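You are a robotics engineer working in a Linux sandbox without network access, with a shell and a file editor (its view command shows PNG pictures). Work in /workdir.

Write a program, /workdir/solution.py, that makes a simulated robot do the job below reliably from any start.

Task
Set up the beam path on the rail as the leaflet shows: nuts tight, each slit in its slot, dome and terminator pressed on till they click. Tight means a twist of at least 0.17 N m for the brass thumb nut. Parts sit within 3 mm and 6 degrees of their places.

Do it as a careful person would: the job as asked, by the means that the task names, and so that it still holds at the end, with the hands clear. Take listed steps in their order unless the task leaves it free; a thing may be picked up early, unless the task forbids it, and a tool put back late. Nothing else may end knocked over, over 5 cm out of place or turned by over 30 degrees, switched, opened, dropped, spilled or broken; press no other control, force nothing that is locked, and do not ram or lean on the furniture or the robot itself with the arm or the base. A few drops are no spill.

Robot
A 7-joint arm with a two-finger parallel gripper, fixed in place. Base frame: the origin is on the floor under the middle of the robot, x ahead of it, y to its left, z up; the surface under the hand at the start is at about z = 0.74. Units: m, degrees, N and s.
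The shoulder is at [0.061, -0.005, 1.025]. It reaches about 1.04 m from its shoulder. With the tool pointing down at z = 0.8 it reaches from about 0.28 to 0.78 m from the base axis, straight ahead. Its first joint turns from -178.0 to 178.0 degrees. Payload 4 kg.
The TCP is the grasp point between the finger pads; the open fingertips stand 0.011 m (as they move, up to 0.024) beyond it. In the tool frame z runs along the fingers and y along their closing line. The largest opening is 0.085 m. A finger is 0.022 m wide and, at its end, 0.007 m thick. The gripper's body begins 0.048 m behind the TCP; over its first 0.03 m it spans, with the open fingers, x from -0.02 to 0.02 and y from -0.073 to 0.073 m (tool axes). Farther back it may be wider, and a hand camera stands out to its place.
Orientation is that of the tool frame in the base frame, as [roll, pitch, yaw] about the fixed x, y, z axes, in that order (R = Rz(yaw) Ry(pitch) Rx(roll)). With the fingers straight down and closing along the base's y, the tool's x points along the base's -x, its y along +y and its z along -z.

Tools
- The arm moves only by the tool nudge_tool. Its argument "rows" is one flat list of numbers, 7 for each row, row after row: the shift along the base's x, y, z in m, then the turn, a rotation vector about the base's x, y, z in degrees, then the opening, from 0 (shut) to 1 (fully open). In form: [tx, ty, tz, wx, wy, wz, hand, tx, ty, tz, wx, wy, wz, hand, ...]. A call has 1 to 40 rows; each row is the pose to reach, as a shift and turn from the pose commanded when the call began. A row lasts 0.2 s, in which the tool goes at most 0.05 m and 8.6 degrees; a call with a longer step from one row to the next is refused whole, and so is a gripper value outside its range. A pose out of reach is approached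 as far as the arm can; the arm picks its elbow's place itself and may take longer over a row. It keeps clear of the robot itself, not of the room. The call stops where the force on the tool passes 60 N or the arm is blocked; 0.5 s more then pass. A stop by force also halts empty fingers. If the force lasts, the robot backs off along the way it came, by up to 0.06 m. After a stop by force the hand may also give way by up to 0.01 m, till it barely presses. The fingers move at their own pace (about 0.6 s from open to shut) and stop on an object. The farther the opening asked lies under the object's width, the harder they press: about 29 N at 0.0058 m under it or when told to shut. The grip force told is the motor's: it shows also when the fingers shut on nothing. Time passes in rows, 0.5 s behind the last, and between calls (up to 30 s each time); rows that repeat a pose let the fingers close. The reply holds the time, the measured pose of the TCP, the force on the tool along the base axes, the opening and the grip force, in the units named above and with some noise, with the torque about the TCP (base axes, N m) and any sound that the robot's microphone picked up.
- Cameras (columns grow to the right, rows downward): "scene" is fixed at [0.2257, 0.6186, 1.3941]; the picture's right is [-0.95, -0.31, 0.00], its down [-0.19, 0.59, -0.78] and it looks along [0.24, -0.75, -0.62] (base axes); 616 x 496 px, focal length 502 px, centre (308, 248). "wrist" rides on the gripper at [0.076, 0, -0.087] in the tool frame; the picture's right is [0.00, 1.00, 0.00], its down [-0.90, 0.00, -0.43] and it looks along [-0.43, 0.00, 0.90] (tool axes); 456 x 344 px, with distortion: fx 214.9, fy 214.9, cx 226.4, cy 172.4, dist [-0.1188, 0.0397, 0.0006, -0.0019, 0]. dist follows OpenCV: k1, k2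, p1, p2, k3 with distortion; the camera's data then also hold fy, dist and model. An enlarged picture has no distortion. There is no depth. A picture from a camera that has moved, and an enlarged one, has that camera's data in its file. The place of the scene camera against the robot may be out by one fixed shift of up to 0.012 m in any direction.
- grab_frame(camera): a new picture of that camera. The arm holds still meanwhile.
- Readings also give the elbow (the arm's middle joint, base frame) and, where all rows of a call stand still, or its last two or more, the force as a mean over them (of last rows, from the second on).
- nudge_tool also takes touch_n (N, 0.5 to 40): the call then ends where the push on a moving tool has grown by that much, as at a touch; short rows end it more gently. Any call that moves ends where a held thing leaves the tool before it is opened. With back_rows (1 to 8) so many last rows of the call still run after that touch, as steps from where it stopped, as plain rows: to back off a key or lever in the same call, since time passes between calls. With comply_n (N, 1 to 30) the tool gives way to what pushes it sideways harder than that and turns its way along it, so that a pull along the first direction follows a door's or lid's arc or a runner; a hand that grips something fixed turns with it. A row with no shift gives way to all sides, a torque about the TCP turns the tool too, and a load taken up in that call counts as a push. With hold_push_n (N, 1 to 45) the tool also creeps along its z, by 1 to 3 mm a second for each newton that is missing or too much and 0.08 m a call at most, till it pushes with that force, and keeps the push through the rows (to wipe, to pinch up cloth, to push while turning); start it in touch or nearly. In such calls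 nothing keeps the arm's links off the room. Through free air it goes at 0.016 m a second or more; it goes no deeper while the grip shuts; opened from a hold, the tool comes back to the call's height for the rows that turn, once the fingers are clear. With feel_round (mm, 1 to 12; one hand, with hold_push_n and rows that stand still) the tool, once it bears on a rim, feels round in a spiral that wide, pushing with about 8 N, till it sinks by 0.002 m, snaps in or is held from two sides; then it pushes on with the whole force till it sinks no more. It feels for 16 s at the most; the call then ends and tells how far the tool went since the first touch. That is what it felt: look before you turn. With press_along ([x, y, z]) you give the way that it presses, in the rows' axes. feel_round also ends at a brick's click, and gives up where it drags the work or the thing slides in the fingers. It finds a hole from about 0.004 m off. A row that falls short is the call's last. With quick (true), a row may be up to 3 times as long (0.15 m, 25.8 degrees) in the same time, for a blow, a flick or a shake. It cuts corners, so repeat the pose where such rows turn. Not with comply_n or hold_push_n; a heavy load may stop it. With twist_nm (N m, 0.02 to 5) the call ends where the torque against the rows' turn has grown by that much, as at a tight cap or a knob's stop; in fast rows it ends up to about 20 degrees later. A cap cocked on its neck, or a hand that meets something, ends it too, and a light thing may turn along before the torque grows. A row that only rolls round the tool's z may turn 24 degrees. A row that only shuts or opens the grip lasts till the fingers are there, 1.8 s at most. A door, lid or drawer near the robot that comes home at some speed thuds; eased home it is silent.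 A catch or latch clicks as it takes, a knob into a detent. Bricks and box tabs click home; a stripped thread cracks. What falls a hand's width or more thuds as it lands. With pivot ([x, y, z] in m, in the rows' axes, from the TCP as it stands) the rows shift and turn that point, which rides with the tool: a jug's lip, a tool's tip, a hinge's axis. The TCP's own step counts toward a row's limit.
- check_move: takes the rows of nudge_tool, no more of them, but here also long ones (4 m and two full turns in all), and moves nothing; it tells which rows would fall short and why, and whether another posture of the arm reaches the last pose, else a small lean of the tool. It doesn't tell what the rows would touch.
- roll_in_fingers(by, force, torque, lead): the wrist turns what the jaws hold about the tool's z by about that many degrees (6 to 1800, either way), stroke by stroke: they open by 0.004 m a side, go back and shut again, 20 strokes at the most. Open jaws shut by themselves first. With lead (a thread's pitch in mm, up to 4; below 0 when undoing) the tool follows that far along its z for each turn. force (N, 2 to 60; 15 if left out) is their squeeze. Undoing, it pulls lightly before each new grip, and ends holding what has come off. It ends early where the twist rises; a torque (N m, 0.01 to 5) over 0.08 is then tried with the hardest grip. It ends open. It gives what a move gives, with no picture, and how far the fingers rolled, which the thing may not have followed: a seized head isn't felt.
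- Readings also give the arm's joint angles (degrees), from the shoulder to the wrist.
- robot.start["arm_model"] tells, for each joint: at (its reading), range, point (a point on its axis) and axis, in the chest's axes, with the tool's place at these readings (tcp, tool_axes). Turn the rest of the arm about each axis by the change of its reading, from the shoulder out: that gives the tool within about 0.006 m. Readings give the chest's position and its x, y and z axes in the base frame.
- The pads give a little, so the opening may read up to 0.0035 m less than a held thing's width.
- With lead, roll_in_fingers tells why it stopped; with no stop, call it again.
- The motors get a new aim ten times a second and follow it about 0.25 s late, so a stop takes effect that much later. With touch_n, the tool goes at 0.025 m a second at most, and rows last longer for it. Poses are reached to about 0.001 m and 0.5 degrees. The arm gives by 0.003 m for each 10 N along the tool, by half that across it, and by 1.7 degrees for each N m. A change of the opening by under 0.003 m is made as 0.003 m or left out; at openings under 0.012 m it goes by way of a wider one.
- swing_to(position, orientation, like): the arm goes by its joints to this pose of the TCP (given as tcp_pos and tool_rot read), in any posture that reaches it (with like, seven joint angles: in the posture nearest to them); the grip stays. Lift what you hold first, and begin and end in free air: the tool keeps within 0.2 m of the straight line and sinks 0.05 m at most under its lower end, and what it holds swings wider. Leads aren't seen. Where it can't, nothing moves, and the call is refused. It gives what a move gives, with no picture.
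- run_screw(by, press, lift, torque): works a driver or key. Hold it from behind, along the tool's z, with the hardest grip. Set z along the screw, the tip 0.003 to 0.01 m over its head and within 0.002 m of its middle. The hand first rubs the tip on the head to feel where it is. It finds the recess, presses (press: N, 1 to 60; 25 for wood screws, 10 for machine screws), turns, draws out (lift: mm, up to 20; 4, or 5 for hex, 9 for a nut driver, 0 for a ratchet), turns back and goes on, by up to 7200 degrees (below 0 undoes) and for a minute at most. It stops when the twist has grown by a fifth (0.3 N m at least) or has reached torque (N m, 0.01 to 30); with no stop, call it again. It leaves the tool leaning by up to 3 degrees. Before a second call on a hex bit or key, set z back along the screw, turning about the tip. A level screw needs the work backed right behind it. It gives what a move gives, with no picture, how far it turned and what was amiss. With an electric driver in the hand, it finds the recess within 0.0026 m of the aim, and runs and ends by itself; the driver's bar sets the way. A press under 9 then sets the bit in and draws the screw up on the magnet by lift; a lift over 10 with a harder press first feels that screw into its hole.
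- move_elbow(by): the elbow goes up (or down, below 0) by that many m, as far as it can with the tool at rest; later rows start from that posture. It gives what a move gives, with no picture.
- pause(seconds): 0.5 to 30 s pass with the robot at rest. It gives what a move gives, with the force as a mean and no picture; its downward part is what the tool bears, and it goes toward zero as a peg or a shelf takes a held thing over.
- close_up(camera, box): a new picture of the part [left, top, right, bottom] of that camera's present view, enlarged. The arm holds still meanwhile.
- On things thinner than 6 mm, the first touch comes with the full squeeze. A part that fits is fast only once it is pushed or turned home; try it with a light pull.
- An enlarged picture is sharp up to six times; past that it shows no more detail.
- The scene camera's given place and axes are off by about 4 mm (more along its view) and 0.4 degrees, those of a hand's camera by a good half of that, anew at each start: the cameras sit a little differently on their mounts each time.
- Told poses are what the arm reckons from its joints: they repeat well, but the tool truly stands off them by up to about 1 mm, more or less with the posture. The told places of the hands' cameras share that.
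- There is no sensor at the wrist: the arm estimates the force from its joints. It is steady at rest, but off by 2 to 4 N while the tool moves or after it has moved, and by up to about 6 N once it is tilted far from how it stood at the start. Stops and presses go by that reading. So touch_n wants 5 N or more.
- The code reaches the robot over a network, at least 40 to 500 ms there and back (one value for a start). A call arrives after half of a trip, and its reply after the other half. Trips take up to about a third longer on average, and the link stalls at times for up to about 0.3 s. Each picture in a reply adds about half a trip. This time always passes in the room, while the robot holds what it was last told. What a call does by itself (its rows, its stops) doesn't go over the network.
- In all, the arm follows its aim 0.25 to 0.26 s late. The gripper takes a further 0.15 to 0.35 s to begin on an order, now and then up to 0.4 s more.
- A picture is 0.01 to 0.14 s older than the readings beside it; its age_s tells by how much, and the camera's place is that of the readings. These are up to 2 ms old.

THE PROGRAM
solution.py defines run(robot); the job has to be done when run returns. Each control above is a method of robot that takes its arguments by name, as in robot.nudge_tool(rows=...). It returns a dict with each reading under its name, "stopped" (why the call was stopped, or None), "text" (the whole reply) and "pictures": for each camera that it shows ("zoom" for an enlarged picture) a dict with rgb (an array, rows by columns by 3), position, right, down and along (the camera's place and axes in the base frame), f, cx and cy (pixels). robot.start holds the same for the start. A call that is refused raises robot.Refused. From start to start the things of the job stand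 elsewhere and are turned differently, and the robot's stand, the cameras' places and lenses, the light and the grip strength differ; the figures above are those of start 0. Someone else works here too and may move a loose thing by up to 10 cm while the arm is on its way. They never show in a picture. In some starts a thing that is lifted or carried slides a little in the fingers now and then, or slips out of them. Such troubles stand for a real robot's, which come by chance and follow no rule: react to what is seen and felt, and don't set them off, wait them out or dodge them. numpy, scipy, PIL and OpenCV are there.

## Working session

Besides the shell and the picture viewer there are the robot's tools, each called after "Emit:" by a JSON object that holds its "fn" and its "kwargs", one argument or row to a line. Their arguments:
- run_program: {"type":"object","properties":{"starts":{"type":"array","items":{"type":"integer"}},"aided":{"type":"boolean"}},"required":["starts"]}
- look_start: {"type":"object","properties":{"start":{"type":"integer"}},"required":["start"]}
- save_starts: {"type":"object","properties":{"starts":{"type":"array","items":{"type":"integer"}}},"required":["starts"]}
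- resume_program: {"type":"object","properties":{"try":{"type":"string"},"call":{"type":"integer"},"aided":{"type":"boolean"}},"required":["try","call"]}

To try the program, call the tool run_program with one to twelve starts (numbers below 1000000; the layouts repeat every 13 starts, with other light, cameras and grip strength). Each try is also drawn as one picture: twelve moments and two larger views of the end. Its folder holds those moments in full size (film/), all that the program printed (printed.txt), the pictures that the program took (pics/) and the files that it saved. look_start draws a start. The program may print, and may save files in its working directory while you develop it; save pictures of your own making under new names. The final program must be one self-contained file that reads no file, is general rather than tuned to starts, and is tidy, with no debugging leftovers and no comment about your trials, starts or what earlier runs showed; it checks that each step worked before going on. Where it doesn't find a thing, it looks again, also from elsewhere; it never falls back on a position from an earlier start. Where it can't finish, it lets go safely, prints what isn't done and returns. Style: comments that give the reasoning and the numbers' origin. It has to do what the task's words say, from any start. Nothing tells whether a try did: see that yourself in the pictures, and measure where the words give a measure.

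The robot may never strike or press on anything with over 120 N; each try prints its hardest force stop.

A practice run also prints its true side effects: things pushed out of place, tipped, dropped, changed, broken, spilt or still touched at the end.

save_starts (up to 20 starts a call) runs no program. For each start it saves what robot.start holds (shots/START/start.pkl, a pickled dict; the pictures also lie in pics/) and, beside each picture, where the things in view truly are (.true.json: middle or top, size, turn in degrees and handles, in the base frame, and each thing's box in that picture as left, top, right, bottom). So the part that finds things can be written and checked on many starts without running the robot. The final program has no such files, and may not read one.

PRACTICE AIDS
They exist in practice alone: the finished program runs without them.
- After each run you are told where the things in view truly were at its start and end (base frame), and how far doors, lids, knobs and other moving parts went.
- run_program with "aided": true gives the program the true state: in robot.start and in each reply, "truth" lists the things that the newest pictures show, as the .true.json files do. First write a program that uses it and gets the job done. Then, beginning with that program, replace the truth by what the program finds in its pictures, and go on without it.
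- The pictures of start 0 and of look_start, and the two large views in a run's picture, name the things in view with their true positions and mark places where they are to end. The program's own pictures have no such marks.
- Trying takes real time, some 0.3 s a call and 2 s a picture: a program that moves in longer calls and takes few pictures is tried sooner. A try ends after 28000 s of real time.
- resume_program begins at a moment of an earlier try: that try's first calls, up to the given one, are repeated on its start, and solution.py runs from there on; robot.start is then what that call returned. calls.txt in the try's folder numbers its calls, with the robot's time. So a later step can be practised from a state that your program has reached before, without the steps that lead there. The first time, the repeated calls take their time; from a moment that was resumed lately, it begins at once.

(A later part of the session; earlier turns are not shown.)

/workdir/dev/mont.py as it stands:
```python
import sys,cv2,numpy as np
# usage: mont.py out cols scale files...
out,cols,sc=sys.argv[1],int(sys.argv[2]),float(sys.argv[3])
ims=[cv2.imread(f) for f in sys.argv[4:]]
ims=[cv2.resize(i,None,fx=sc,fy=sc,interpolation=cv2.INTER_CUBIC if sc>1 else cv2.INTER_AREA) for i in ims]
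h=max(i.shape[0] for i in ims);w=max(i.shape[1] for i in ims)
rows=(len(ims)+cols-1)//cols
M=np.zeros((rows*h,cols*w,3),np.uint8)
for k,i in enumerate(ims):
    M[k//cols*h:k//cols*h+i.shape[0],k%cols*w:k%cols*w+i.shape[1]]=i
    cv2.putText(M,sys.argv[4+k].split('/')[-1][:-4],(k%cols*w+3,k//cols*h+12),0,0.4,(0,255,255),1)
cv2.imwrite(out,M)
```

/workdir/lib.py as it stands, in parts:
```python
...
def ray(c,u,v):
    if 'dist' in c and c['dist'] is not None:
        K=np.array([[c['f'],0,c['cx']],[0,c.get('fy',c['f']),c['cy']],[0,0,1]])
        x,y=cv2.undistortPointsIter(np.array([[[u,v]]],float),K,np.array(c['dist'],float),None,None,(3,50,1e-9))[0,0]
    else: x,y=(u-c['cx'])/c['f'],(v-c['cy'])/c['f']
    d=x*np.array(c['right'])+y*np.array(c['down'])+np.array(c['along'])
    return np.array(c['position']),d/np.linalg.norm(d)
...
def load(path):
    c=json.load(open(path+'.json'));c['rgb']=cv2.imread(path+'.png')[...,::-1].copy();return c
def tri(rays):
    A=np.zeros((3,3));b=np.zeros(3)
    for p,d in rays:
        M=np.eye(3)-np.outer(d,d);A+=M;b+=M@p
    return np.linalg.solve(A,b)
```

View /workdir/pics/m.png

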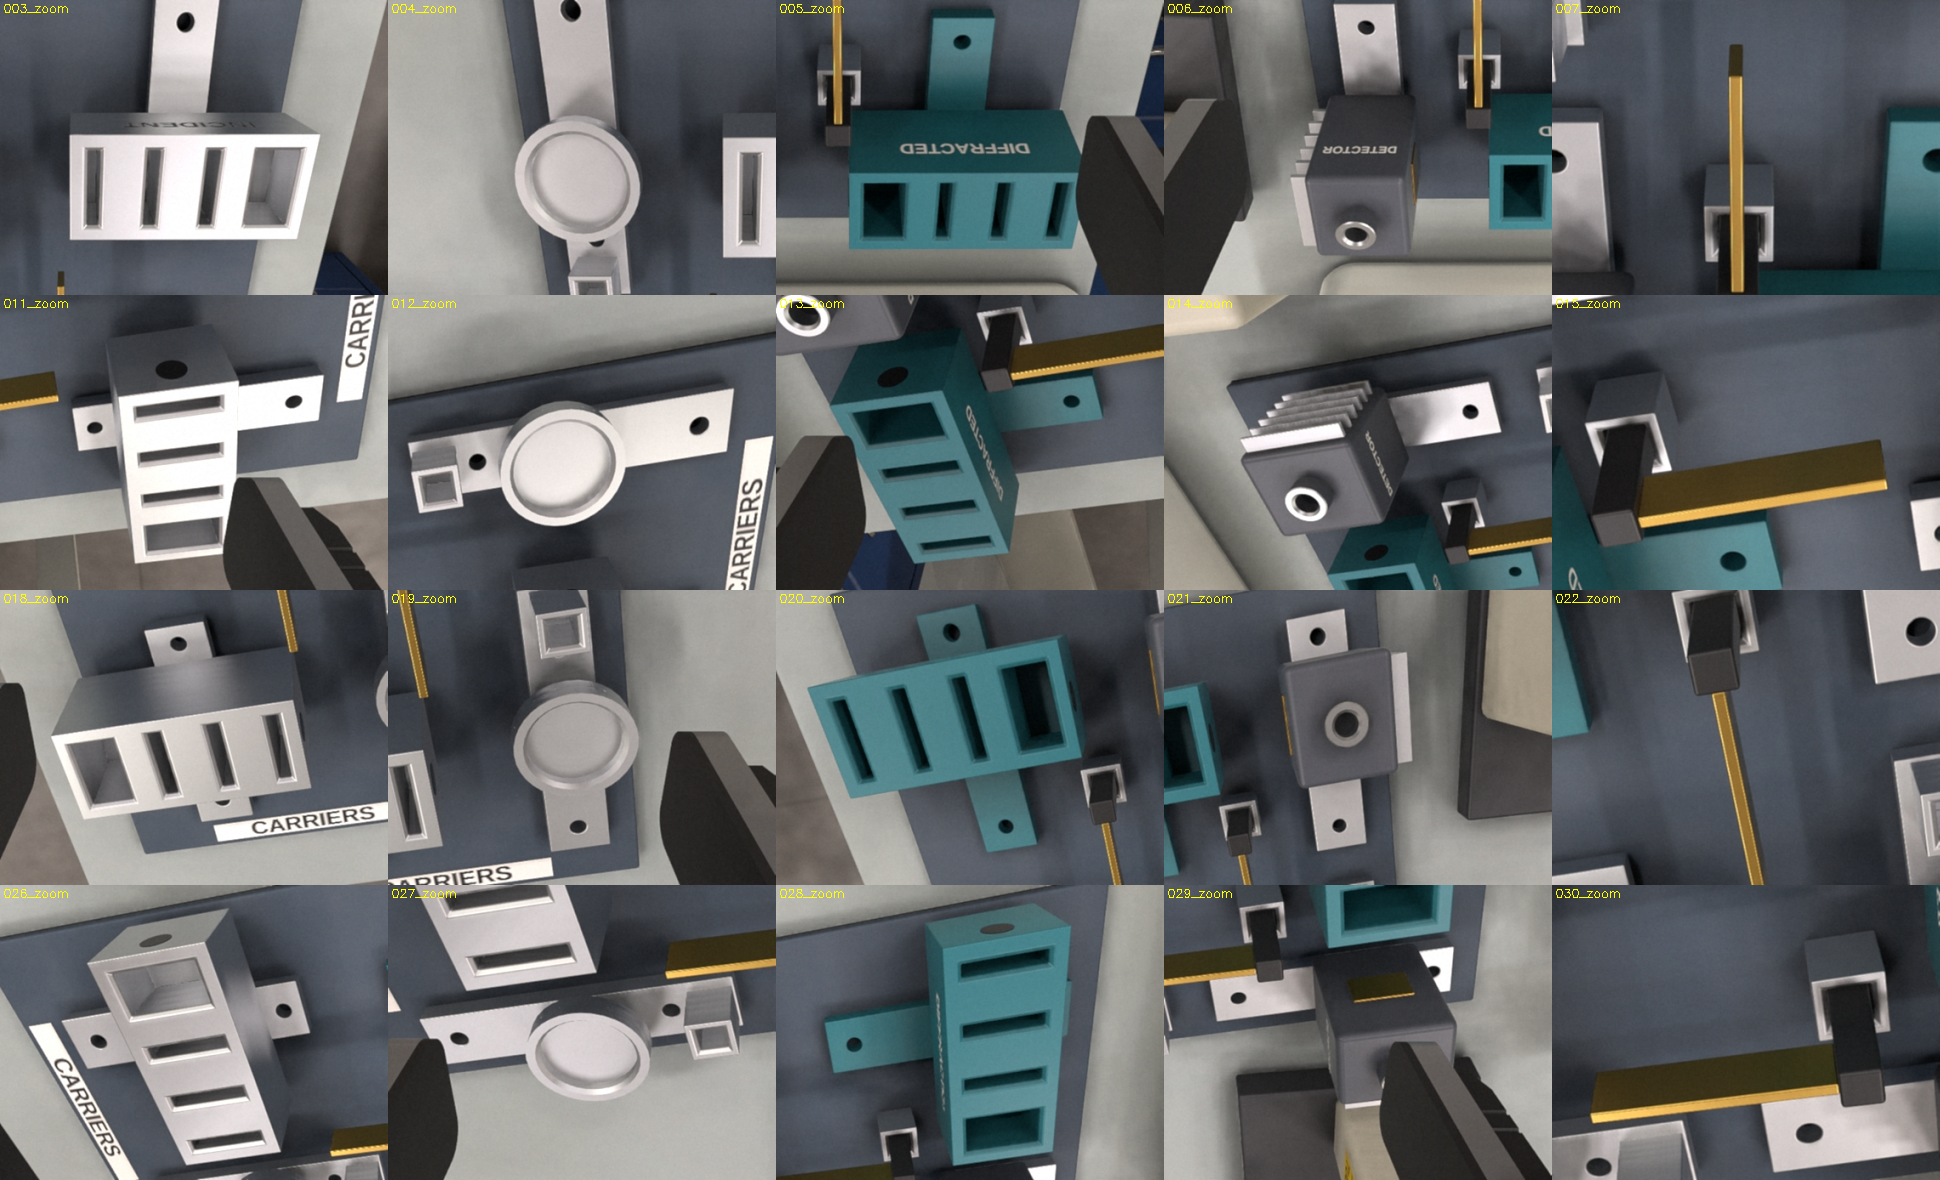

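```bash
cd /workdir/runs/004_start0/pics; python /workdir/dev/mont.py /workdir/pics/m.png 4 1 033_wrist.png 034_zoom.png 035_zoom.png 036_zoom.png 044_wrist.png 045_zoom.png 046_zoom.png 047_zoom.png 050_wrist.png 051_zoom.png 052_zoom.png 053_zoom.png 055_wrist.png 056_zoom.png 059_wrist.png 060_zoom.png
```

```text
(no output)
```

View /workdir/pics/m.png

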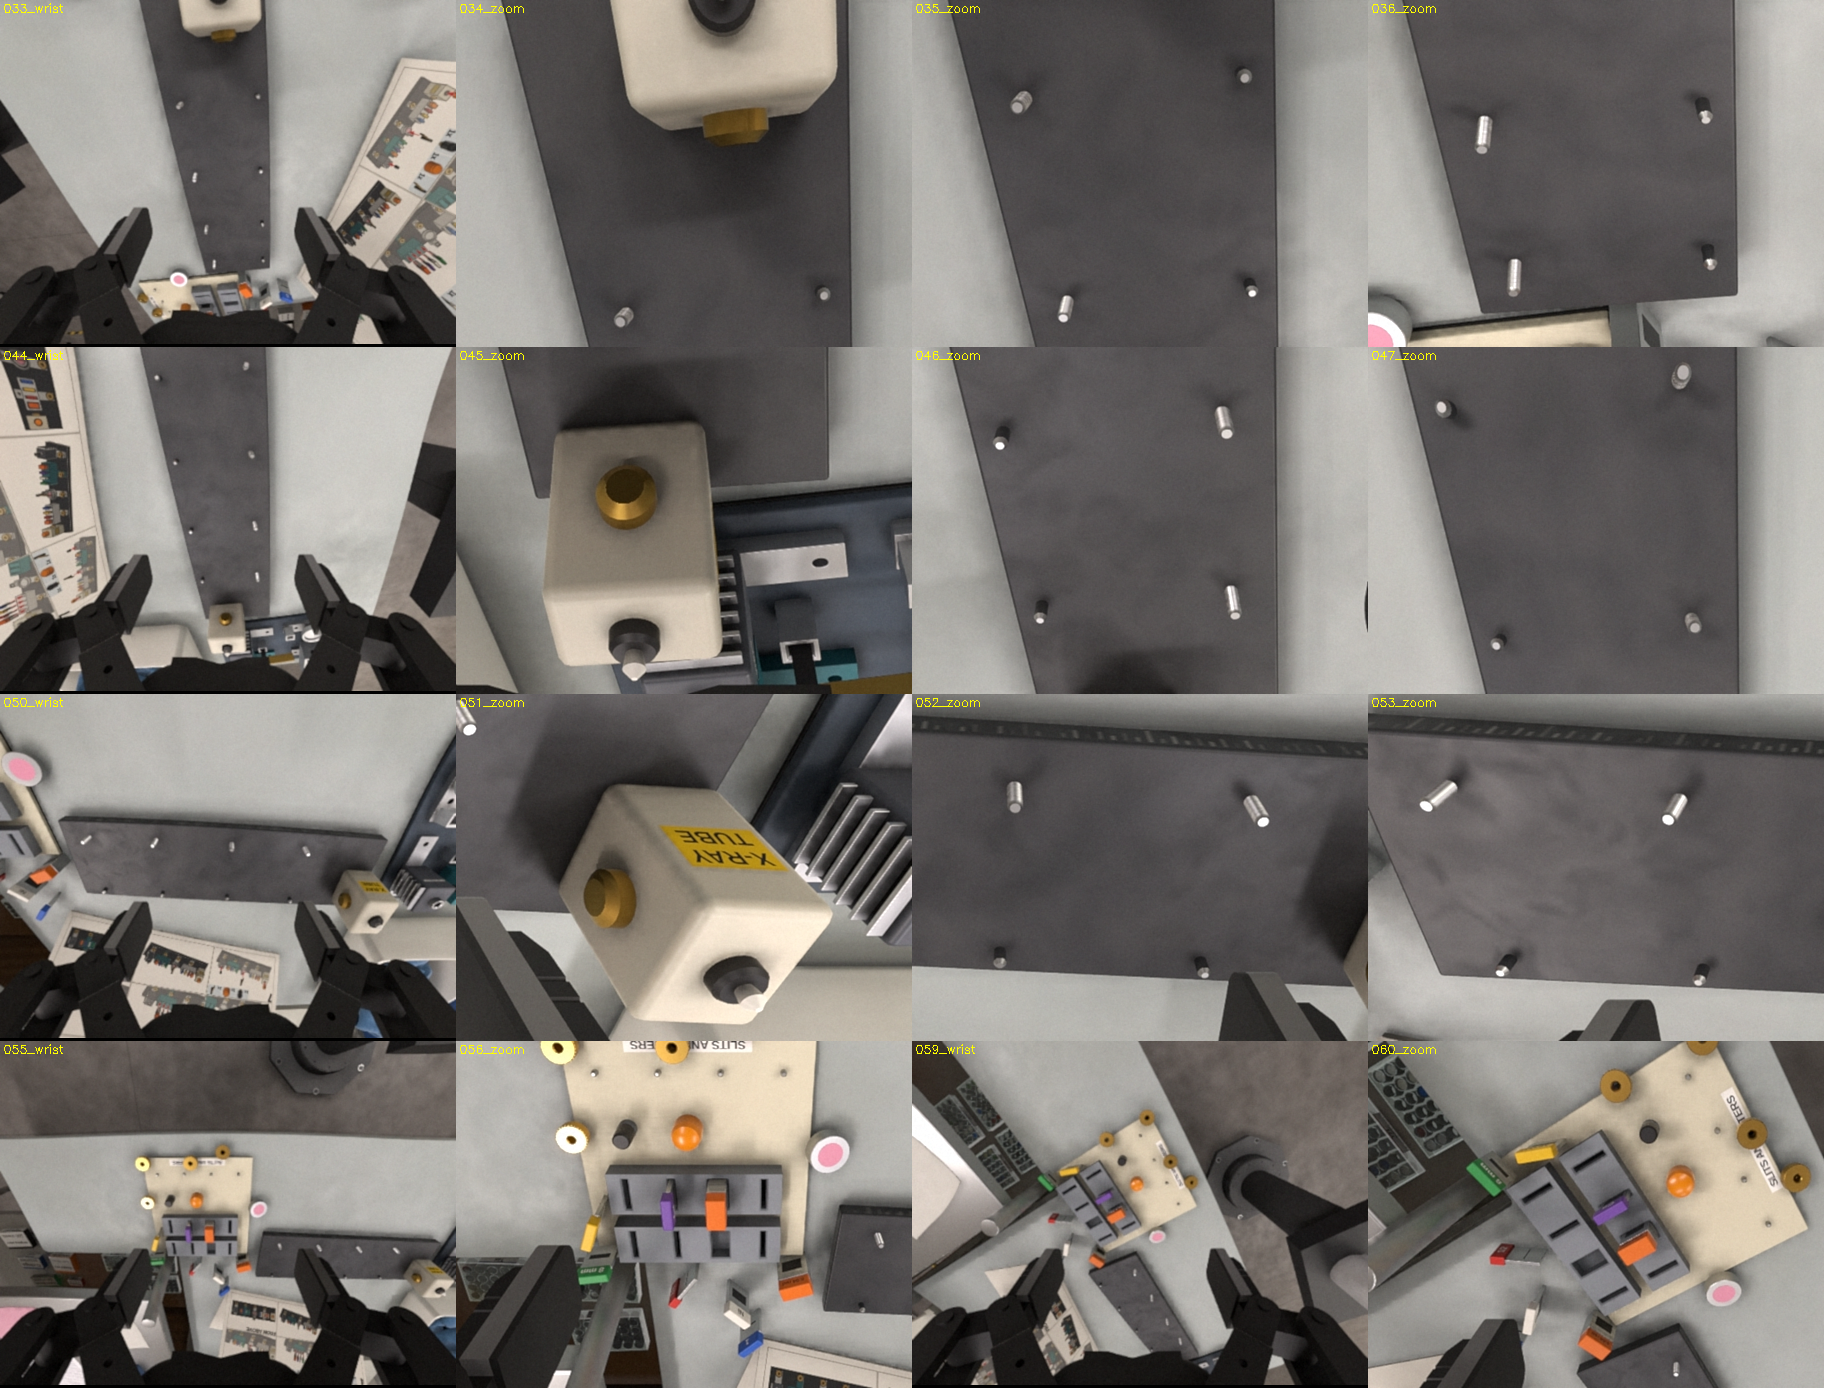

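```bash
cd /workdir; python - <<'E'
from lib import *
a=load('runs/004_start0/pics/055_wrist');b=load('runs/004_start0/pics/059_wrist')
print('post top',tri([ray(a,148,281),ray(b,77,185)]))
for s in range(13):
    d=pickle.load(open(f'shots/{s}/start.pkl','rb'))
    m=d['arm_model']
    print(s,d['tcp_pos'],d['tool_rot'],d['joint angles'],d['chest position'],np.round(d['pictures']['scene']['position'],2),d['pictures']['scene']['f'],d['pictures']['wrist']['f'],d['pictures']['wrist']['dist'], d['grip_width'])
    R=Rot.from_euler('xyz',d['tool_rot'],degrees=True).as_matrix();w=d['pictures']['wrist']
    print('    ',np.round(R.T@(w['position']-d['tcp_pos']),4),np.round(R.T@w['along'],3),np.round(R.T@w['right'],3),w['cx'],w['cy'],w['rgb'].shape)
E
```

```text
post top [ 0.59925748 -0.56173541  0.89746251]
0 [0.4741, -0.1397, 0.9987] [-180.0, 0.0, 180.0] [10.8, 23.0, 42.7, 92.1, -16.2, 71.4, -145.2] [0.0001, -0.0, 1.0247] [0.23 0.62 1.39] 501.6 214.9 [-0.1188  0.0397  0.0006 -0.0019  0.    ] 0.085
     [ 0.0755  0.0003 -0.087 ] [-0.429 -0.002  0.903] [-0.001  1.     0.002] 226.4 172.4 (344, 456, 3)
1 [0.5282, -0.1301, 1.0078] [180.0, 0.1, -179.9] [11.1, 29.5, 43.8, 81.3, -20.5, 77.2, -146.5] [-0.0001, 0.0001, 1.0249] [0.34 0.04 1.85] 571.9 214.9 [-0.1188  0.0397  0.0006 -0.0019  0.    ] 0.0853
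     [ 0.0756  0.0002 -0.0871] [-0.43  -0.001  0.903] [-0.001  1.     0.001] 226.4 172.4 (344, 456, 3)
2 [0.1323, -0.4402, 1.0568] [-180.0, 0.0, -179.9] [-80.1, 19.0, 1.2, 81.4, -0.4, 79.7, -98.7] [-0.0002, -0.0001, 1.0247] [0.15 0.15 1.79] 503.1 214.9 [-0.1188  0.0397  0.0006 -0.0019  0.    ] 0.0853
     [ 0.0756  0.0001 -0.0872] [-0.431 -0.     0.902] [-0.001  1.    -0.   ] 226.4 172.4 (344, 456, 3)
3 [0.2624, -0.3771, 1.0748] [-180.0, 0.0, -179.9] [-62.0, 16.2, -0.1, 82.0, 0.1, 81.9, -118.0] [0.0001, 0.0, 1.0249] [ 0.31 -0.31  1.85] 525.4 214.9 [-0.1188  0.0397  0.0006 -0.0019  0.    ] 0.0853
     [ 0.0753 -0.0001 -0.0871] [-0.428  0.001  0.904] [ 0.001  1.    -0.001] 226.4 172.4 (344, 456, 3)
4 [0.2074, -0.3647, 1.0001] [-180.0, 0.0, 180.0] [-68.3, 14.3, -0.2, 98.7, 0.0, 67.0, -111.8] [-0.0001, 0.0002, 1.0249] [0.24 0.06 1.82] 551.0 214.9 [-0.1188  0.0397  0.0006 -0.0019  0.    ] 0.0852
     [ 0.0757  0.0001 -0.0873] [-0.431 -0.     0.902] [0.002 1.    0.001] 226.4 172.4 (344, 456, 3)
5 [0.4797, -0.0277, 1.0913] [179.9, 0.1, -180.0] [-48.4, 33.6, -79.9, 79.3, 33.0, 93.3, 152.6] [0.0, -0.0003, 1.0249] [ 0.16 -0.08  2.17] 681.4 214.9 [-0.1188  0.0397  0.0006 -0.0019  0.    ] 0.0853
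     [ 0.0757 -0.     -0.0874] [-0.428 -0.001  0.904] [-0.001  1.     0.001] 226.4 172.4 (344, 456, 3)
6 [0.3587, -0.2876, 1.0599] [179.9, 0.2, -180.0] [-42.2, 14.6, 2.6, 86.9, -0.9, 78.5, -135.0] [0.0001, -0.0002, 1.0249] [ 0.16 -0.32  2.15] 673.5 214.9 [-0.1188  0.0397  0.0006 -0.0019  0.    ] 0.0853
     [ 0.0756  0.0002 -0.0874] [-0.431  0.001  0.903] [ 0.     1.    -0.001] 226.4 172.4 (344, 456, 3)
7 [0.4786, 0.0081, 1.0429] [180.0, 0.1, 179.9] [130.5, -45.2, 84.1, 90.2, 45.1, 94.0, 135.1] [0.0, 0.0, 1.0246] [0.14 0.44 1.83] 419.4 214.9 [-0.1188  0.0397  0.0006 -0.0019  0.    ] 0.0851
     [ 0.0757 -0.0001 -0.0871] [-0.43   0.     0.903] [-0.     1.    -0.001] 226.4 172.4 (344, 456, 3)
8 [0.2566, -0.3821, 1.0539] [-179.9, 0.0, -179.9] [-62.7, 16.8, 0.4, 85.0, -0.1, 78.2, -116.8] [-0.0, 0.0001, 1.025] [ 0.39 -0.09  1.86] 552.3 214.9 [-0.1188  0.0397  0.0006 -0.0019  0.    ] 0.0853
     [ 0.076  -0.0001 -0.087 ] [-0.43  -0.001  0.903] [-0.002  1.     0.   ] 226.4 172.4 (344, 456, 3)
9 [0.4912, -0.1898, 1.0054] [180.0, 0.1, 180.0] [0.8, 26.5, 38.5, 84.6, -16.8, 74.7, -140.8] [-0.0001, -0.0002, 1.0249] [ 0.25 -0.12  1.87] 502.7 214.9 [-0.1188  0.0397  0.0006 -0.0019  0.    ] 0.0852
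     [ 0.0758  0.     -0.087 ] [-0.43   0.001  0.903] [ 0.003  1.    -0.   ] 226.4 172.4 (344, 456, 3)
10 [0.151, -0.4346, 1.0786] [-179.9, 0.0, 180.0] [-61.7, 18.6, 24.1, 79.1, -7.6, 83.8, -94.5] [0.0001, -0.0001, 1.0249] [ 0.23 -0.37  1.81] 490.2 214.9 [-0.1188  0.0397  0.0006 -0.0019  0.    ] 0.0851
     [ 0.0757 -0.0001 -0.0871] [-0.431  0.001  0.902] [ 0.     1.    -0.001] 226.4 172.4 (344, 456, 3)
11 [0.2345, -0.3961, 1.0766] [-179.9, 0.0, -180.0] [-64.3, 16.6, 3.0, 81.0, -0.8, 82.3, -112.7] [0.0001, -0.0001, 1.0247] [ 0.16 -0.63  2.09] 603.3 214.9 [-0.1188  0.0397  0.0006 -0.0019  0.    ] 0.0851
     [ 0.0761  0.     -0.0873] [-0.43   0.001  0.903] [-0.001  1.    -0.001] 226.4 172.4 (344, 456, 3)
12 [0.2922, -0.3557, 1.0638] [-179.9, 0.1, -179.8] [-56.8, 15.8, 0.3, 84.5, -0.1, 79.6, -122.6] [-0.0002, 0.0001, 1.0247] [-0.   -0.35  2.14] 639.2 214.9 [-0.1188  0.0397  0.0006 -0.0019  0.    ] 0.0851
     [ 0.0759  0.0002 -0.087 ] [-0.428  0.001  0.904] [ 0.001  1.    -0.001] 226.4 172.4 (344, 456, 3)
```

```bash
cd /workdir
cat > dev/lay.py <<'E'
import numpy as np
def _R(a):
    a=np.radians(a);return np.array([[np.cos(a),-np.sin(a),0],[np.sin(a),np.cos(a),0],[0,0,1]])
OFF={0:(0,0),2:(-.05,0),3:(0,-.05),4:(.05,.05),5:(0,-.05),6:(0,-.05),8:(.1,0),9:(0,-.05),10:(-.05,0),11:(-.05,-.05),12:(-.1,-.05)}
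def room(l):
    """R,t taking layout-0 base coords to layout l"""
    l%=13
    if l in OFF: return np.eye(3),np.array([*OFF[l],0.])
    R=_R(45)
    if l==1: return R,np.array([0.648,0.168,0])-R@[0.477,-0.49,0]
    return R,np.array([0.555,0.11,0])-R@[0.42,-0.415,0]
SILVER={0:(.43,.26),1:(.085,.665),2:(.382,.267),3:(.445,.219),4:(.497,.316),5:(.431,.207),6:(.43,.21),7:(.077,.606),8:(.524,.276),9:(.45,.221),10:(.394,.271),11:(.399,.229),12:(.338,.215)}
def which(truth):
    c=[t['centre'][:2] for t in truth if t['name']=='silver slit holder'][0]
    return min(SILVER,key=lambda k:np.hypot(*(np.array(SILVER[k])-c)))
E
cat > dev/x_collect.py <<'E'
import numpy as np, cv2
from scipy.spatial.transform import Rotation as Rot
DOWN=np.diag([-1.,1,-1])
CAM_P=np.array([0.0757,0,-0.0872]); CAM_R=np.array([[0,1,0],[-0.903,0,-0.4297],[-0.4297,0,0.903]]).T
def Rz(a): return Rot.from_euler('z',a,degrees=True).as_matrix()
SH=np.array([0.06,0,1.025])
def posture(p,R):
    z=R[:,2];w=p-0.3095*z-SH;d=np.linalg.norm(w);j1=np.arctan2(w[1],w[0])
    if d>0.725: return None
    j4=np.pi-np.arccos((.4208**2+.3143**2-d*d)/(2*.4208*.3143))
    j2=np.arccos(w[2]/d)-np.arccos((.4208**2+d*d-.3143**2)/(2*.4208*d))
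    rad=np.array([np.cos(j1),np.sin(j1),0]);n=np.array([-rad[1],rad[0],0])
    f=rad*np.sin(j2+j4)+np.array([0,0,np.cos(j2+j4)]);b=np.cross(n,f)
    j6=np.arccos(f@z);j5=np.arctan2(-z@n,z@b);n2=np.cross(f,z);n2/=np.linalg.norm(n2);x0=np.cross(z,n2)
    j7=np.arctan2(-np.cross(x0,R[:,0])@z,x0@R[:,0])
    q=np.degrees([j1,j2,0,j4,j5,j6,j7])
    return q if abs(q[5])<113 and abs(q[6])<165 else None
def proj(c,P):
    P=np.asarray(P,float)-np.array(c['position'])
    x=P@np.array(c['right']);y=P@np.array(c['down']);z=P@np.array(c['along'])
    x=x/z;y=y/z
    if c.get('dist') is not None:
        k1,k2,p1,p2,k3=c['dist'];r=x*x+y*y;g=1+k1*r+k2*r*r
        x,y=x*g,y*g
    return np.stack([x*c['f']+c['cx'],y*c['f']+c['cy']],-1)
def zoom(robot,name,c,P,w):
    H,W=c['rgb'].shape[:2];u,v=proj(c,P);h=c['f']*w/2/np.linalg.norm(P-c['position']);k=h*H/W
    u=np.clip(u,h,W-h);v=np.clip(v,k,H-k)
    return robot.close_up(camera=name,box=[float(u-h),float(v-k),float(u+h),float(v+k)])
def goto(robot,p,R):
    q=posture(p,R)
    r=robot.swing_to(position=[float(x) for x in p],orientation=[float(x) for x in Rot.from_matrix(R).as_euler('xyz',degrees=True)],like=[float(x) for x in q])
    print(np.round(p,4),r['tcp_pos'],np.round(q,1),r['joint angles'],r['clock'],r['stopped'])
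def viewpose(T,C,j7):
    best=None
    for yaw in range(0,360,10):
        for tilt in (0,10,20,30,40):
            az=np.arctan2(C[1],C[0]-0.06)
            R=Rot.from_rotvec(np.radians(tilt)*np.array([np.sin(az),-np.cos(az),0])).as_matrix()@Rz(yaw)@DOWN
            p=C-R@CAM_P;q=posture(p,R)
            if q is None or p[2]<0.94: continue
            d=(T-C)@R@CAM_R;d/=np.linalg.norm(d)
            cost=np.degrees(np.arccos(d@[0,-0.2,0.98]))+0.05*abs(q[6]-j7)+0.1*tilt
            if best is None or cost<best[0]: best=(cost,p,R)
    return best
def run(robot):
    l=which(robot.start['truth']);Rr,t=room(l)
    T=Rr@[0.47,-0.44,0.76]+t
    print('layout',l)
    k=0
    for az,el in ((170,58),(60,62),(290,62)):
        a=np.radians(az)+np.arctan2(T[1],T[0]-0.06)
        C=T+0.36*np.array([np.cos(a)*np.cos(np.radians(el)),np.sin(a)*np.cos(np.radians(el)),np.sin(np.radians(el))])
        b=viewpose(T,C,0)
        if b is None: print('no view');continue
        goto(robot,b[1],b[2])
        c=robot.grab_frame(camera='wrist')['pictures']['wrist']
        e1=c['right']*[1,1,0];e1/=np.linalg.norm(e1);e2=np.cross([0,0,1],e1)
        for i in (-0.085,0.085):
            for j in (-0.12,0,0.12): zoom(robot,'wrist',c,T+i*e1+j*e2,0.2)
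    T2=Rr@[0.55,0.05,0.76]+t
    b=viewpose(T2,Rr@[0.4,0.05,1.2]+t,0);goto(robot,b[1],b[2]);robot.grab_frame(camera='wrist')
    b=viewpose(T2,Rr@[0.45,0.3,1.15]+t,0);goto(robot,b[1],b[2]);robot.grab_frame(camera='wrist')
    c=robot.grab_frame(camera='scene')['pictures']['scene']
    zoom(robot,'scene',c,T,0.45)
    zoom(robot,'scene',c,Rr@[0.80,-0.22,0.85]+t,0.4)
E
cat dev/lay.py dev/x_collect.py > solution.py
```

```text
(no output)
```

Emit:
{"fn": "run_program", "kwargs": {
  "starts": [0,1,7],
  "aided": true
}}

```text
start 0: the program ran to its end; ended at 39 s after 31 calls; force stops 0; side effects: none; picture: runs/005_start0/film.png
truly, at the start (base frame, m): alignment rail middle [0.577, -0.126, 0.788], turned -94.0 degrees; silver slit holder middle [0.43, 0.26, 0.772], turned -90.0 degrees; sample stage middle [0.439, 0.157, 0.762], turned -90.0 degrees; teal slit holder middle [0.58, 0.26, 0.772], turned -90.0 degrees; strip detector middle [0.58, 0.156, 0.783], turned -90.0 degrees; brass scatter screen middle [0.523, 0.208, 0.774], turned -90.0 degrees; orange foil cassette middle [0.573, -0.379, 0.763], turned 19.0 degrees; red divergence slit middle [0.59, -0.487, 0.755], turned -125.0 degrees; yellow beam mask middle [0.502, -0.559, 0.771], turned -111.0 degrees; blue guard slit middle [0.651, -0.422, 0.763], turned -134.0 degrees; green receiving slit middle [0.549, -0.564, 0.771], turned -172.0 degrees; white beta filter middle [0.609, -0.435, 0.763], turned 134.0 degrees; purple attenuator middle [0.477, -0.49, 0.774], turned -90.0 degrees; orange foil cassette middle [0.477, -0.45, 0.774], turned -90.0 degrees; pink powder mount middle [0.441, -0.355, 0.751], turned -71.0 degrees; brass thumb nut middle [0.331, -0.424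, 0.749], turned -72.0 degrees
truly, at the end (base frame, m): alignment rail middle [0.577, -0.126, 0.788], turned -94.0 degrees; silver slit holder middle [0.43, 0.26, 0.772], turned -90.0 degrees; sample stage middle [0.439, 0.157, 0.762], turned -90.0 degrees; teal slit holder middle [0.58, 0.26, 0.772], turned -90.0 degrees; strip detector middle [0.58, 0.156, 0.783], turned -90.0 degrees; brass scatter screen middle [0.523, 0.208, 0.774], turned -90.0 degrees; orange foil cassette middle [0.573, -0.379, 0.763], turned 19.0 degrees; red divergence slit middle [0.59, -0.487, 0.755], turned -125.0 degrees; yellow beam mask middle [0.502, -0.559, 0.771], turned -111.0 degrees; blue guard slit middle [0.651, -0.422, 0.763], turned -134.0 degrees; green receiving slit middle [0.549, -0.564, 0.771], turned -172.0 degrees; white beta filter middle [0.609, -0.435, 0.763], turned 134.0 degrees; purple attenuator middle [0.477, -0.49, 0.774], turned -90.0 degrees; orange foil cassette middle [0.477, -0.45, 0.774], turned -90.0 degrees; pink powder mount middle [0.441, -0.355, 0.751], turned -71.0 degrees; brass thumb nut middle [0.331, -0.424, 0.749], turned -72.0 degrees
layout 0
solution.py:58: RuntimeWarning: invalid value encountered in arccos
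  cost=np.degrees(np.arccos(d@[0,-0.2,0.98]))+0.05*abs(q[6]-j7)+0.1*tilt
[ 0.4111 -0.3685  1.0063] [0.4108, -0.3679, 1.0061] [-47.4  16.3   0.   98.5  -2.4  45.3 158.8] [-48.4, 16.2, -1.1, 98.7, -1.9, 45.0, 158.3] 16.0 None
[ 0.5601 -0.4152  0.9907] [0.5599, -0.4154, 0.9905] [-39.7  53.1   0.   32.8   0.   94.1  49.7] [-39.6, 52.7, 0.7, 33.5, -0.5, 93.5, 50.1] 23.1 None
[ 0.4191 -0.5194  0.9907] [0.4189, -0.5194, 0.9907] [-55.3  48.9   0.   41.3   0.   89.7 -54.7] [-55.3, 48.8, 0.7, 41.5, -0.6, 89.7, -54.0] 29.9 None
[0.3818 0.0319 1.0874] [0.3816, 0.032, 1.0876] [  3.2 -19.2   0.  121.5  -3.5  47.8  18.5] [2.8, -19.3, -0.1, 121.6, -3.6, 47.7, 19.0] 35.1 None
[0.4631 0.2255 1.0628] [0.4633, 0.2261, 1.0626] [29.2 21.   0.  77.3  0.  81.7 70.8] [28.1, 21.1, -1.6, 77.3, 0.6, 81.6, 70.4] 38.6 None

start 1: the program ran to its end; ended at 54 s after 31 calls; force stops 0; side effects: none; picture: runs/005_start1/film.png
truly, at the start (base frame, m): alignment rail middle [0.457, 0.513, 0.788], turned -41.0 degrees; silver slit holder middle [0.085, 0.665, 0.772], turned -45.0 degrees; sample stage middle [0.164, 0.598, 0.762], turned -45.0 degrees; teal slit holder middle [0.187, 0.811, 0.772], turned -142.0 degrees; strip detector middle [0.264, 0.697, 0.783], turned -45.0 degrees; brass scatter screen middle [0.187, 0.694, 0.774], turned -45.0 degrees; orange foil cassette middle [0.675, 0.306, 0.748], turned 107.0 degrees; red divergence slit middle [0.743, 0.264, 0.763], turned -10.0 degrees; yellow beam mask middle [0.655, 0.117, 0.771], turned -157.0 degrees; blue guard slit middle [0.564, 0.245, 0.771], turned -154.0 degrees; green receiving slit middle [0.748, 0.113, 0.744], turned 70.0 degrees; white beta filter middle [0.702, 0.231, 0.76], turned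 45.0 degrees; purple attenuator middle [0.648, 0.168, 0.774], turned -45.0 degrees; orange foil cassette middle [0.707, 0.299, 0.763], turned -42.0 degrees; pink powder mount middle [0.486, 0.253, 0.747], turned -72.0 degrees; brass thumb nut middle [0.481, 0.182, 0.749], turned 78.0 degrees
truly, at the end (base frame, m): alignment rail middle [0.457, 0.513, 0.788], turned -41.0 degrees; silver slit holder middle [0.085, 0.665, 0.772], turned -45.0 degrees; sample stage middle [0.164, 0.598, 0.762], turned -45.0 degrees; teal slit holder middle [0.187, 0.811, 0.772], turned -142.0 degrees; strip detector middle [0.264, 0.697, 0.783], turned -45.0 degrees; brass scatter screen middle [0.187, 0.694, 0.774], turned -45.0 degrees; orange foil cassette middle [0.675, 0.306, 0.748], turned 107.0 degrees; red divergence slit middle [0.743, 0.264, 0.763], turned -10.0 degrees; yellow beam mask middle [0.655, 0.117, 0.771], turned -157.0 degrees; blue guard slit middle [0.564, 0.245, 0.771], turned -154.0 degrees; green receiving slit middle [0.748, 0.113, 0.744], turned 70.0 degrees; white beta filter middle [0.702, 0.231, 0.76], turned 45.0 degrees; purple attenuator middle [0.648, 0.168, 0.774], turned -45.0 degrees; orange foil cassette middle [0.707, 0.299, 0.763], turned -42.0 degrees; pink powder mount middle [0.486, 0.253, 0.747], turned -72.0 degrees; brass thumb nut middle [0.481, 0.182, 0.749], turned 78.0 degrees
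layout 1
solution.py:58: RuntimeWarning: invalid value encountered in arccos
  cost=np.degrees(np.arccos(d@[0,-0.2,0.98]))+0.05*abs(q[6]-j7)+0.1*tilt
[0.5151 0.1508 1.0018] [0.5154, 0.1503, 1.0014] [ 16.5  12.9   0.  104.   -4.1  43.3 145.9] [13.8, 13.0, -3.1, 104.0, -2.8, 43.1, 145.0] 15.6 None
[0.6114 0.2937 0.9907] [0.6116, 0.2934, 0.9909] [28.  47.6  0.  44.   0.  88.4 42. ] [28.2, 47.8, 1.0, 43.4, -0.7, 89.1, 42.6] 26.3 None
[0.6581 0.1174 0.9907] [0.658, 0.1176, 0.9903] [ 11.1  44.7   0.   49.6   0.   85.7 -51.1] [11.9, 44.8, 2.2, 49.6, -1.4, 85.8, -50.3] 36.6 None
[0.2403 0.4712 1.0908] [0.2403, 0.4714, 1.0911] [67.3  6.5  0.  99.1 -4.  44.6 34.8] [64.6, 6.5, -2.9, 98.9, -3.5, 44.7, 34.4] 46.5 None
[0.1285 0.6747 1.0558] [0.1285, 0.6749, 1.056] [83.8 48.6  0.  30.9 -0.9 90.6 56.1] [83.4, 48.7, -1.0, 30.6, -0.1, 90.7, 56.0] 51.3 None

start 7: the program ran to its end; ended at 31 s after 31 calls; force stops 0; side effects: none; picture: runs/005_start7/film.png
truly, at the start (base frame, m): alignment rail middle [0.449, 0.438, 0.788], turned -41.0 degrees; silver slit holder middle [0.077, 0.606, 0.772], turned -47.0 degrees; sample stage middle [0.153, 0.537, 0.762], turned -47.0 degrees; teal slit holder middle [0.187, 0.708, 0.772], turned -47.0 degrees; strip detector middle [0.257, 0.632, 0.783], turned -47.0 degrees; brass scatter screen middle [0.18, 0.631, 0.774], turned -47.0 degrees; orange foil cassette middle [0.548, 0.198, 0.755], turned -136.0 degrees; red divergence slit middle [0.733, 0.231, 0.763], turned -52.0 degrees; yellow beam mask middle [0.763, 0.056, 0.744], turned -48.0 degrees; blue guard slit middle [0.631, 0.193, 0.774], turned -45.0 degrees; green receiving slit middle [0.589, -0.022, 0.771], turned -52.0 degrees; white beta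 filter middle [0.685, 0.228, 0.763], turned 157.0 degrees; purple attenuator middle [0.624, 0.119, 0.773], turned 122.0 degrees; orange foil cassette middle [0.722, 0.275, 0.763], turned 106.0 degrees; pink powder mount middle [0.555, 0.11, 0.755], turned -45.0 degrees; brass thumb nut middle [0.502, 0.132, 0.749], turned 85.0 degrees
truly, at the end (base frame, m): alignment rail middle [0.449, 0.438, 0.788], turned -41.0 degrees; silver slit holder middle [0.077, 0.606, 0.772], turned -47.0 degrees; sample stage middle [0.153, 0.537, 0.762], turned -47.0 degrees; teal slit holder middle [0.187, 0.708, 0.772], turned -47.0 degrees; strip detector middle [0.257, 0.632, 0.783], turned -47.0 degrees; brass scatter screen middle [0.18, 0.631, 0.774], turned -47.0 degrees; orange foil cassette middle [0.548, 0.198, 0.755], turned -136.0 degrees; red divergence slit middle [0.733, 0.231, 0.763], turned -52.0 degrees; yellow beam mask middle [0.763, 0.056, 0.744], turned -48.0 degrees; blue guard slit middle [0.631, 0.193, 0.774], turned -45.0 degrees; green receiving slit middle [0.589, -0.022, 0.771], turned -52.0 degrees; white beta filter middle [0.685, 0.228, 0.763], turned 157.0 degrees; purple attenuator middle [0.624, 0.119, 0.773], turned 122.0 degrees; orange foil cassette middle [0.722, 0.275, 0.763], turned 106.0 degrees; pink powder mount middle [0.555, 0.11, 0.755], turned -45.0 degrees; brass thumb nut middle [0.502, 0.132, 0.749], turned 85.0 degrees
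layout 7
solution.py:58: RuntimeWarning: invalid value encountered in arccos
  cost=np.degrees(np.arccos(d@[0,-0.2,0.98]))+0.05*abs(q[6]-j7)+0.1*tilt
[0.5166 0.1122 1.0062] [0.5169, 0.112, 1.0064] [ 12.5  11.5   0.  105.1  -2.8  43.6 159.1] [12.0, 11.5, -0.4, 104.8, -2.6, 43.9, 159.2] 6.0 None
[0.6312 0.2183 0.9907] [0.6316, 0.2181, 0.9903] [20.9 45.1  0.  48.9  0.  86.  49.1] [21.0, 45.1, 0.7, 48.8, -0.6, 86.0, 49.8] 13.4 None
[0.6517 0.0441 0.9907] [0.6521, 0.0439, 0.9907] [  4.3  42.    0.   54.9   0.   83.1 -54.3] [4.9, 41.9, 1.8, 54.9, -1.3, 83.2, -53.5] 20.0 None
[0.2429 0.3995 1.0916] [0.2426, 0.4, 1.0918] [ 62.7  -2.3   0.  108.1  -5.4  44.5  40.1] [55.5, -2.1, -6.9, 107.9, -5.9, 44.6, 40.7] 26.3 None
[0.1362 0.5989 1.0628] [0.1361, 0.5987, 1.0626] [82.8 44.1  0.  37.7  0.  98.2 67.2] [81.6, 44.2, -2.9, 37.6, 1.8, 98.2, 66.4] 30.3 None
```

```bash
cd /workdir; ls runs
```

```text
002_start0
003_start0
004_start0
005_start0
005_start1
005_start7
```

```bash
cd /workdir; sed -i 's/d@\[0,-0.2,0.98\]/d@[0,-0.2,0.979]/; s/^    print(np.round(p,4).*$//' dev/x_collect.py; cat dev/lay.py dev/x_collect.py > solution.py; python dev/mont.py pics/m.png 4 1 $(ls runs/005_start7/pics/*.png | sed -n '3,18p')
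```

```text
(no output)
```

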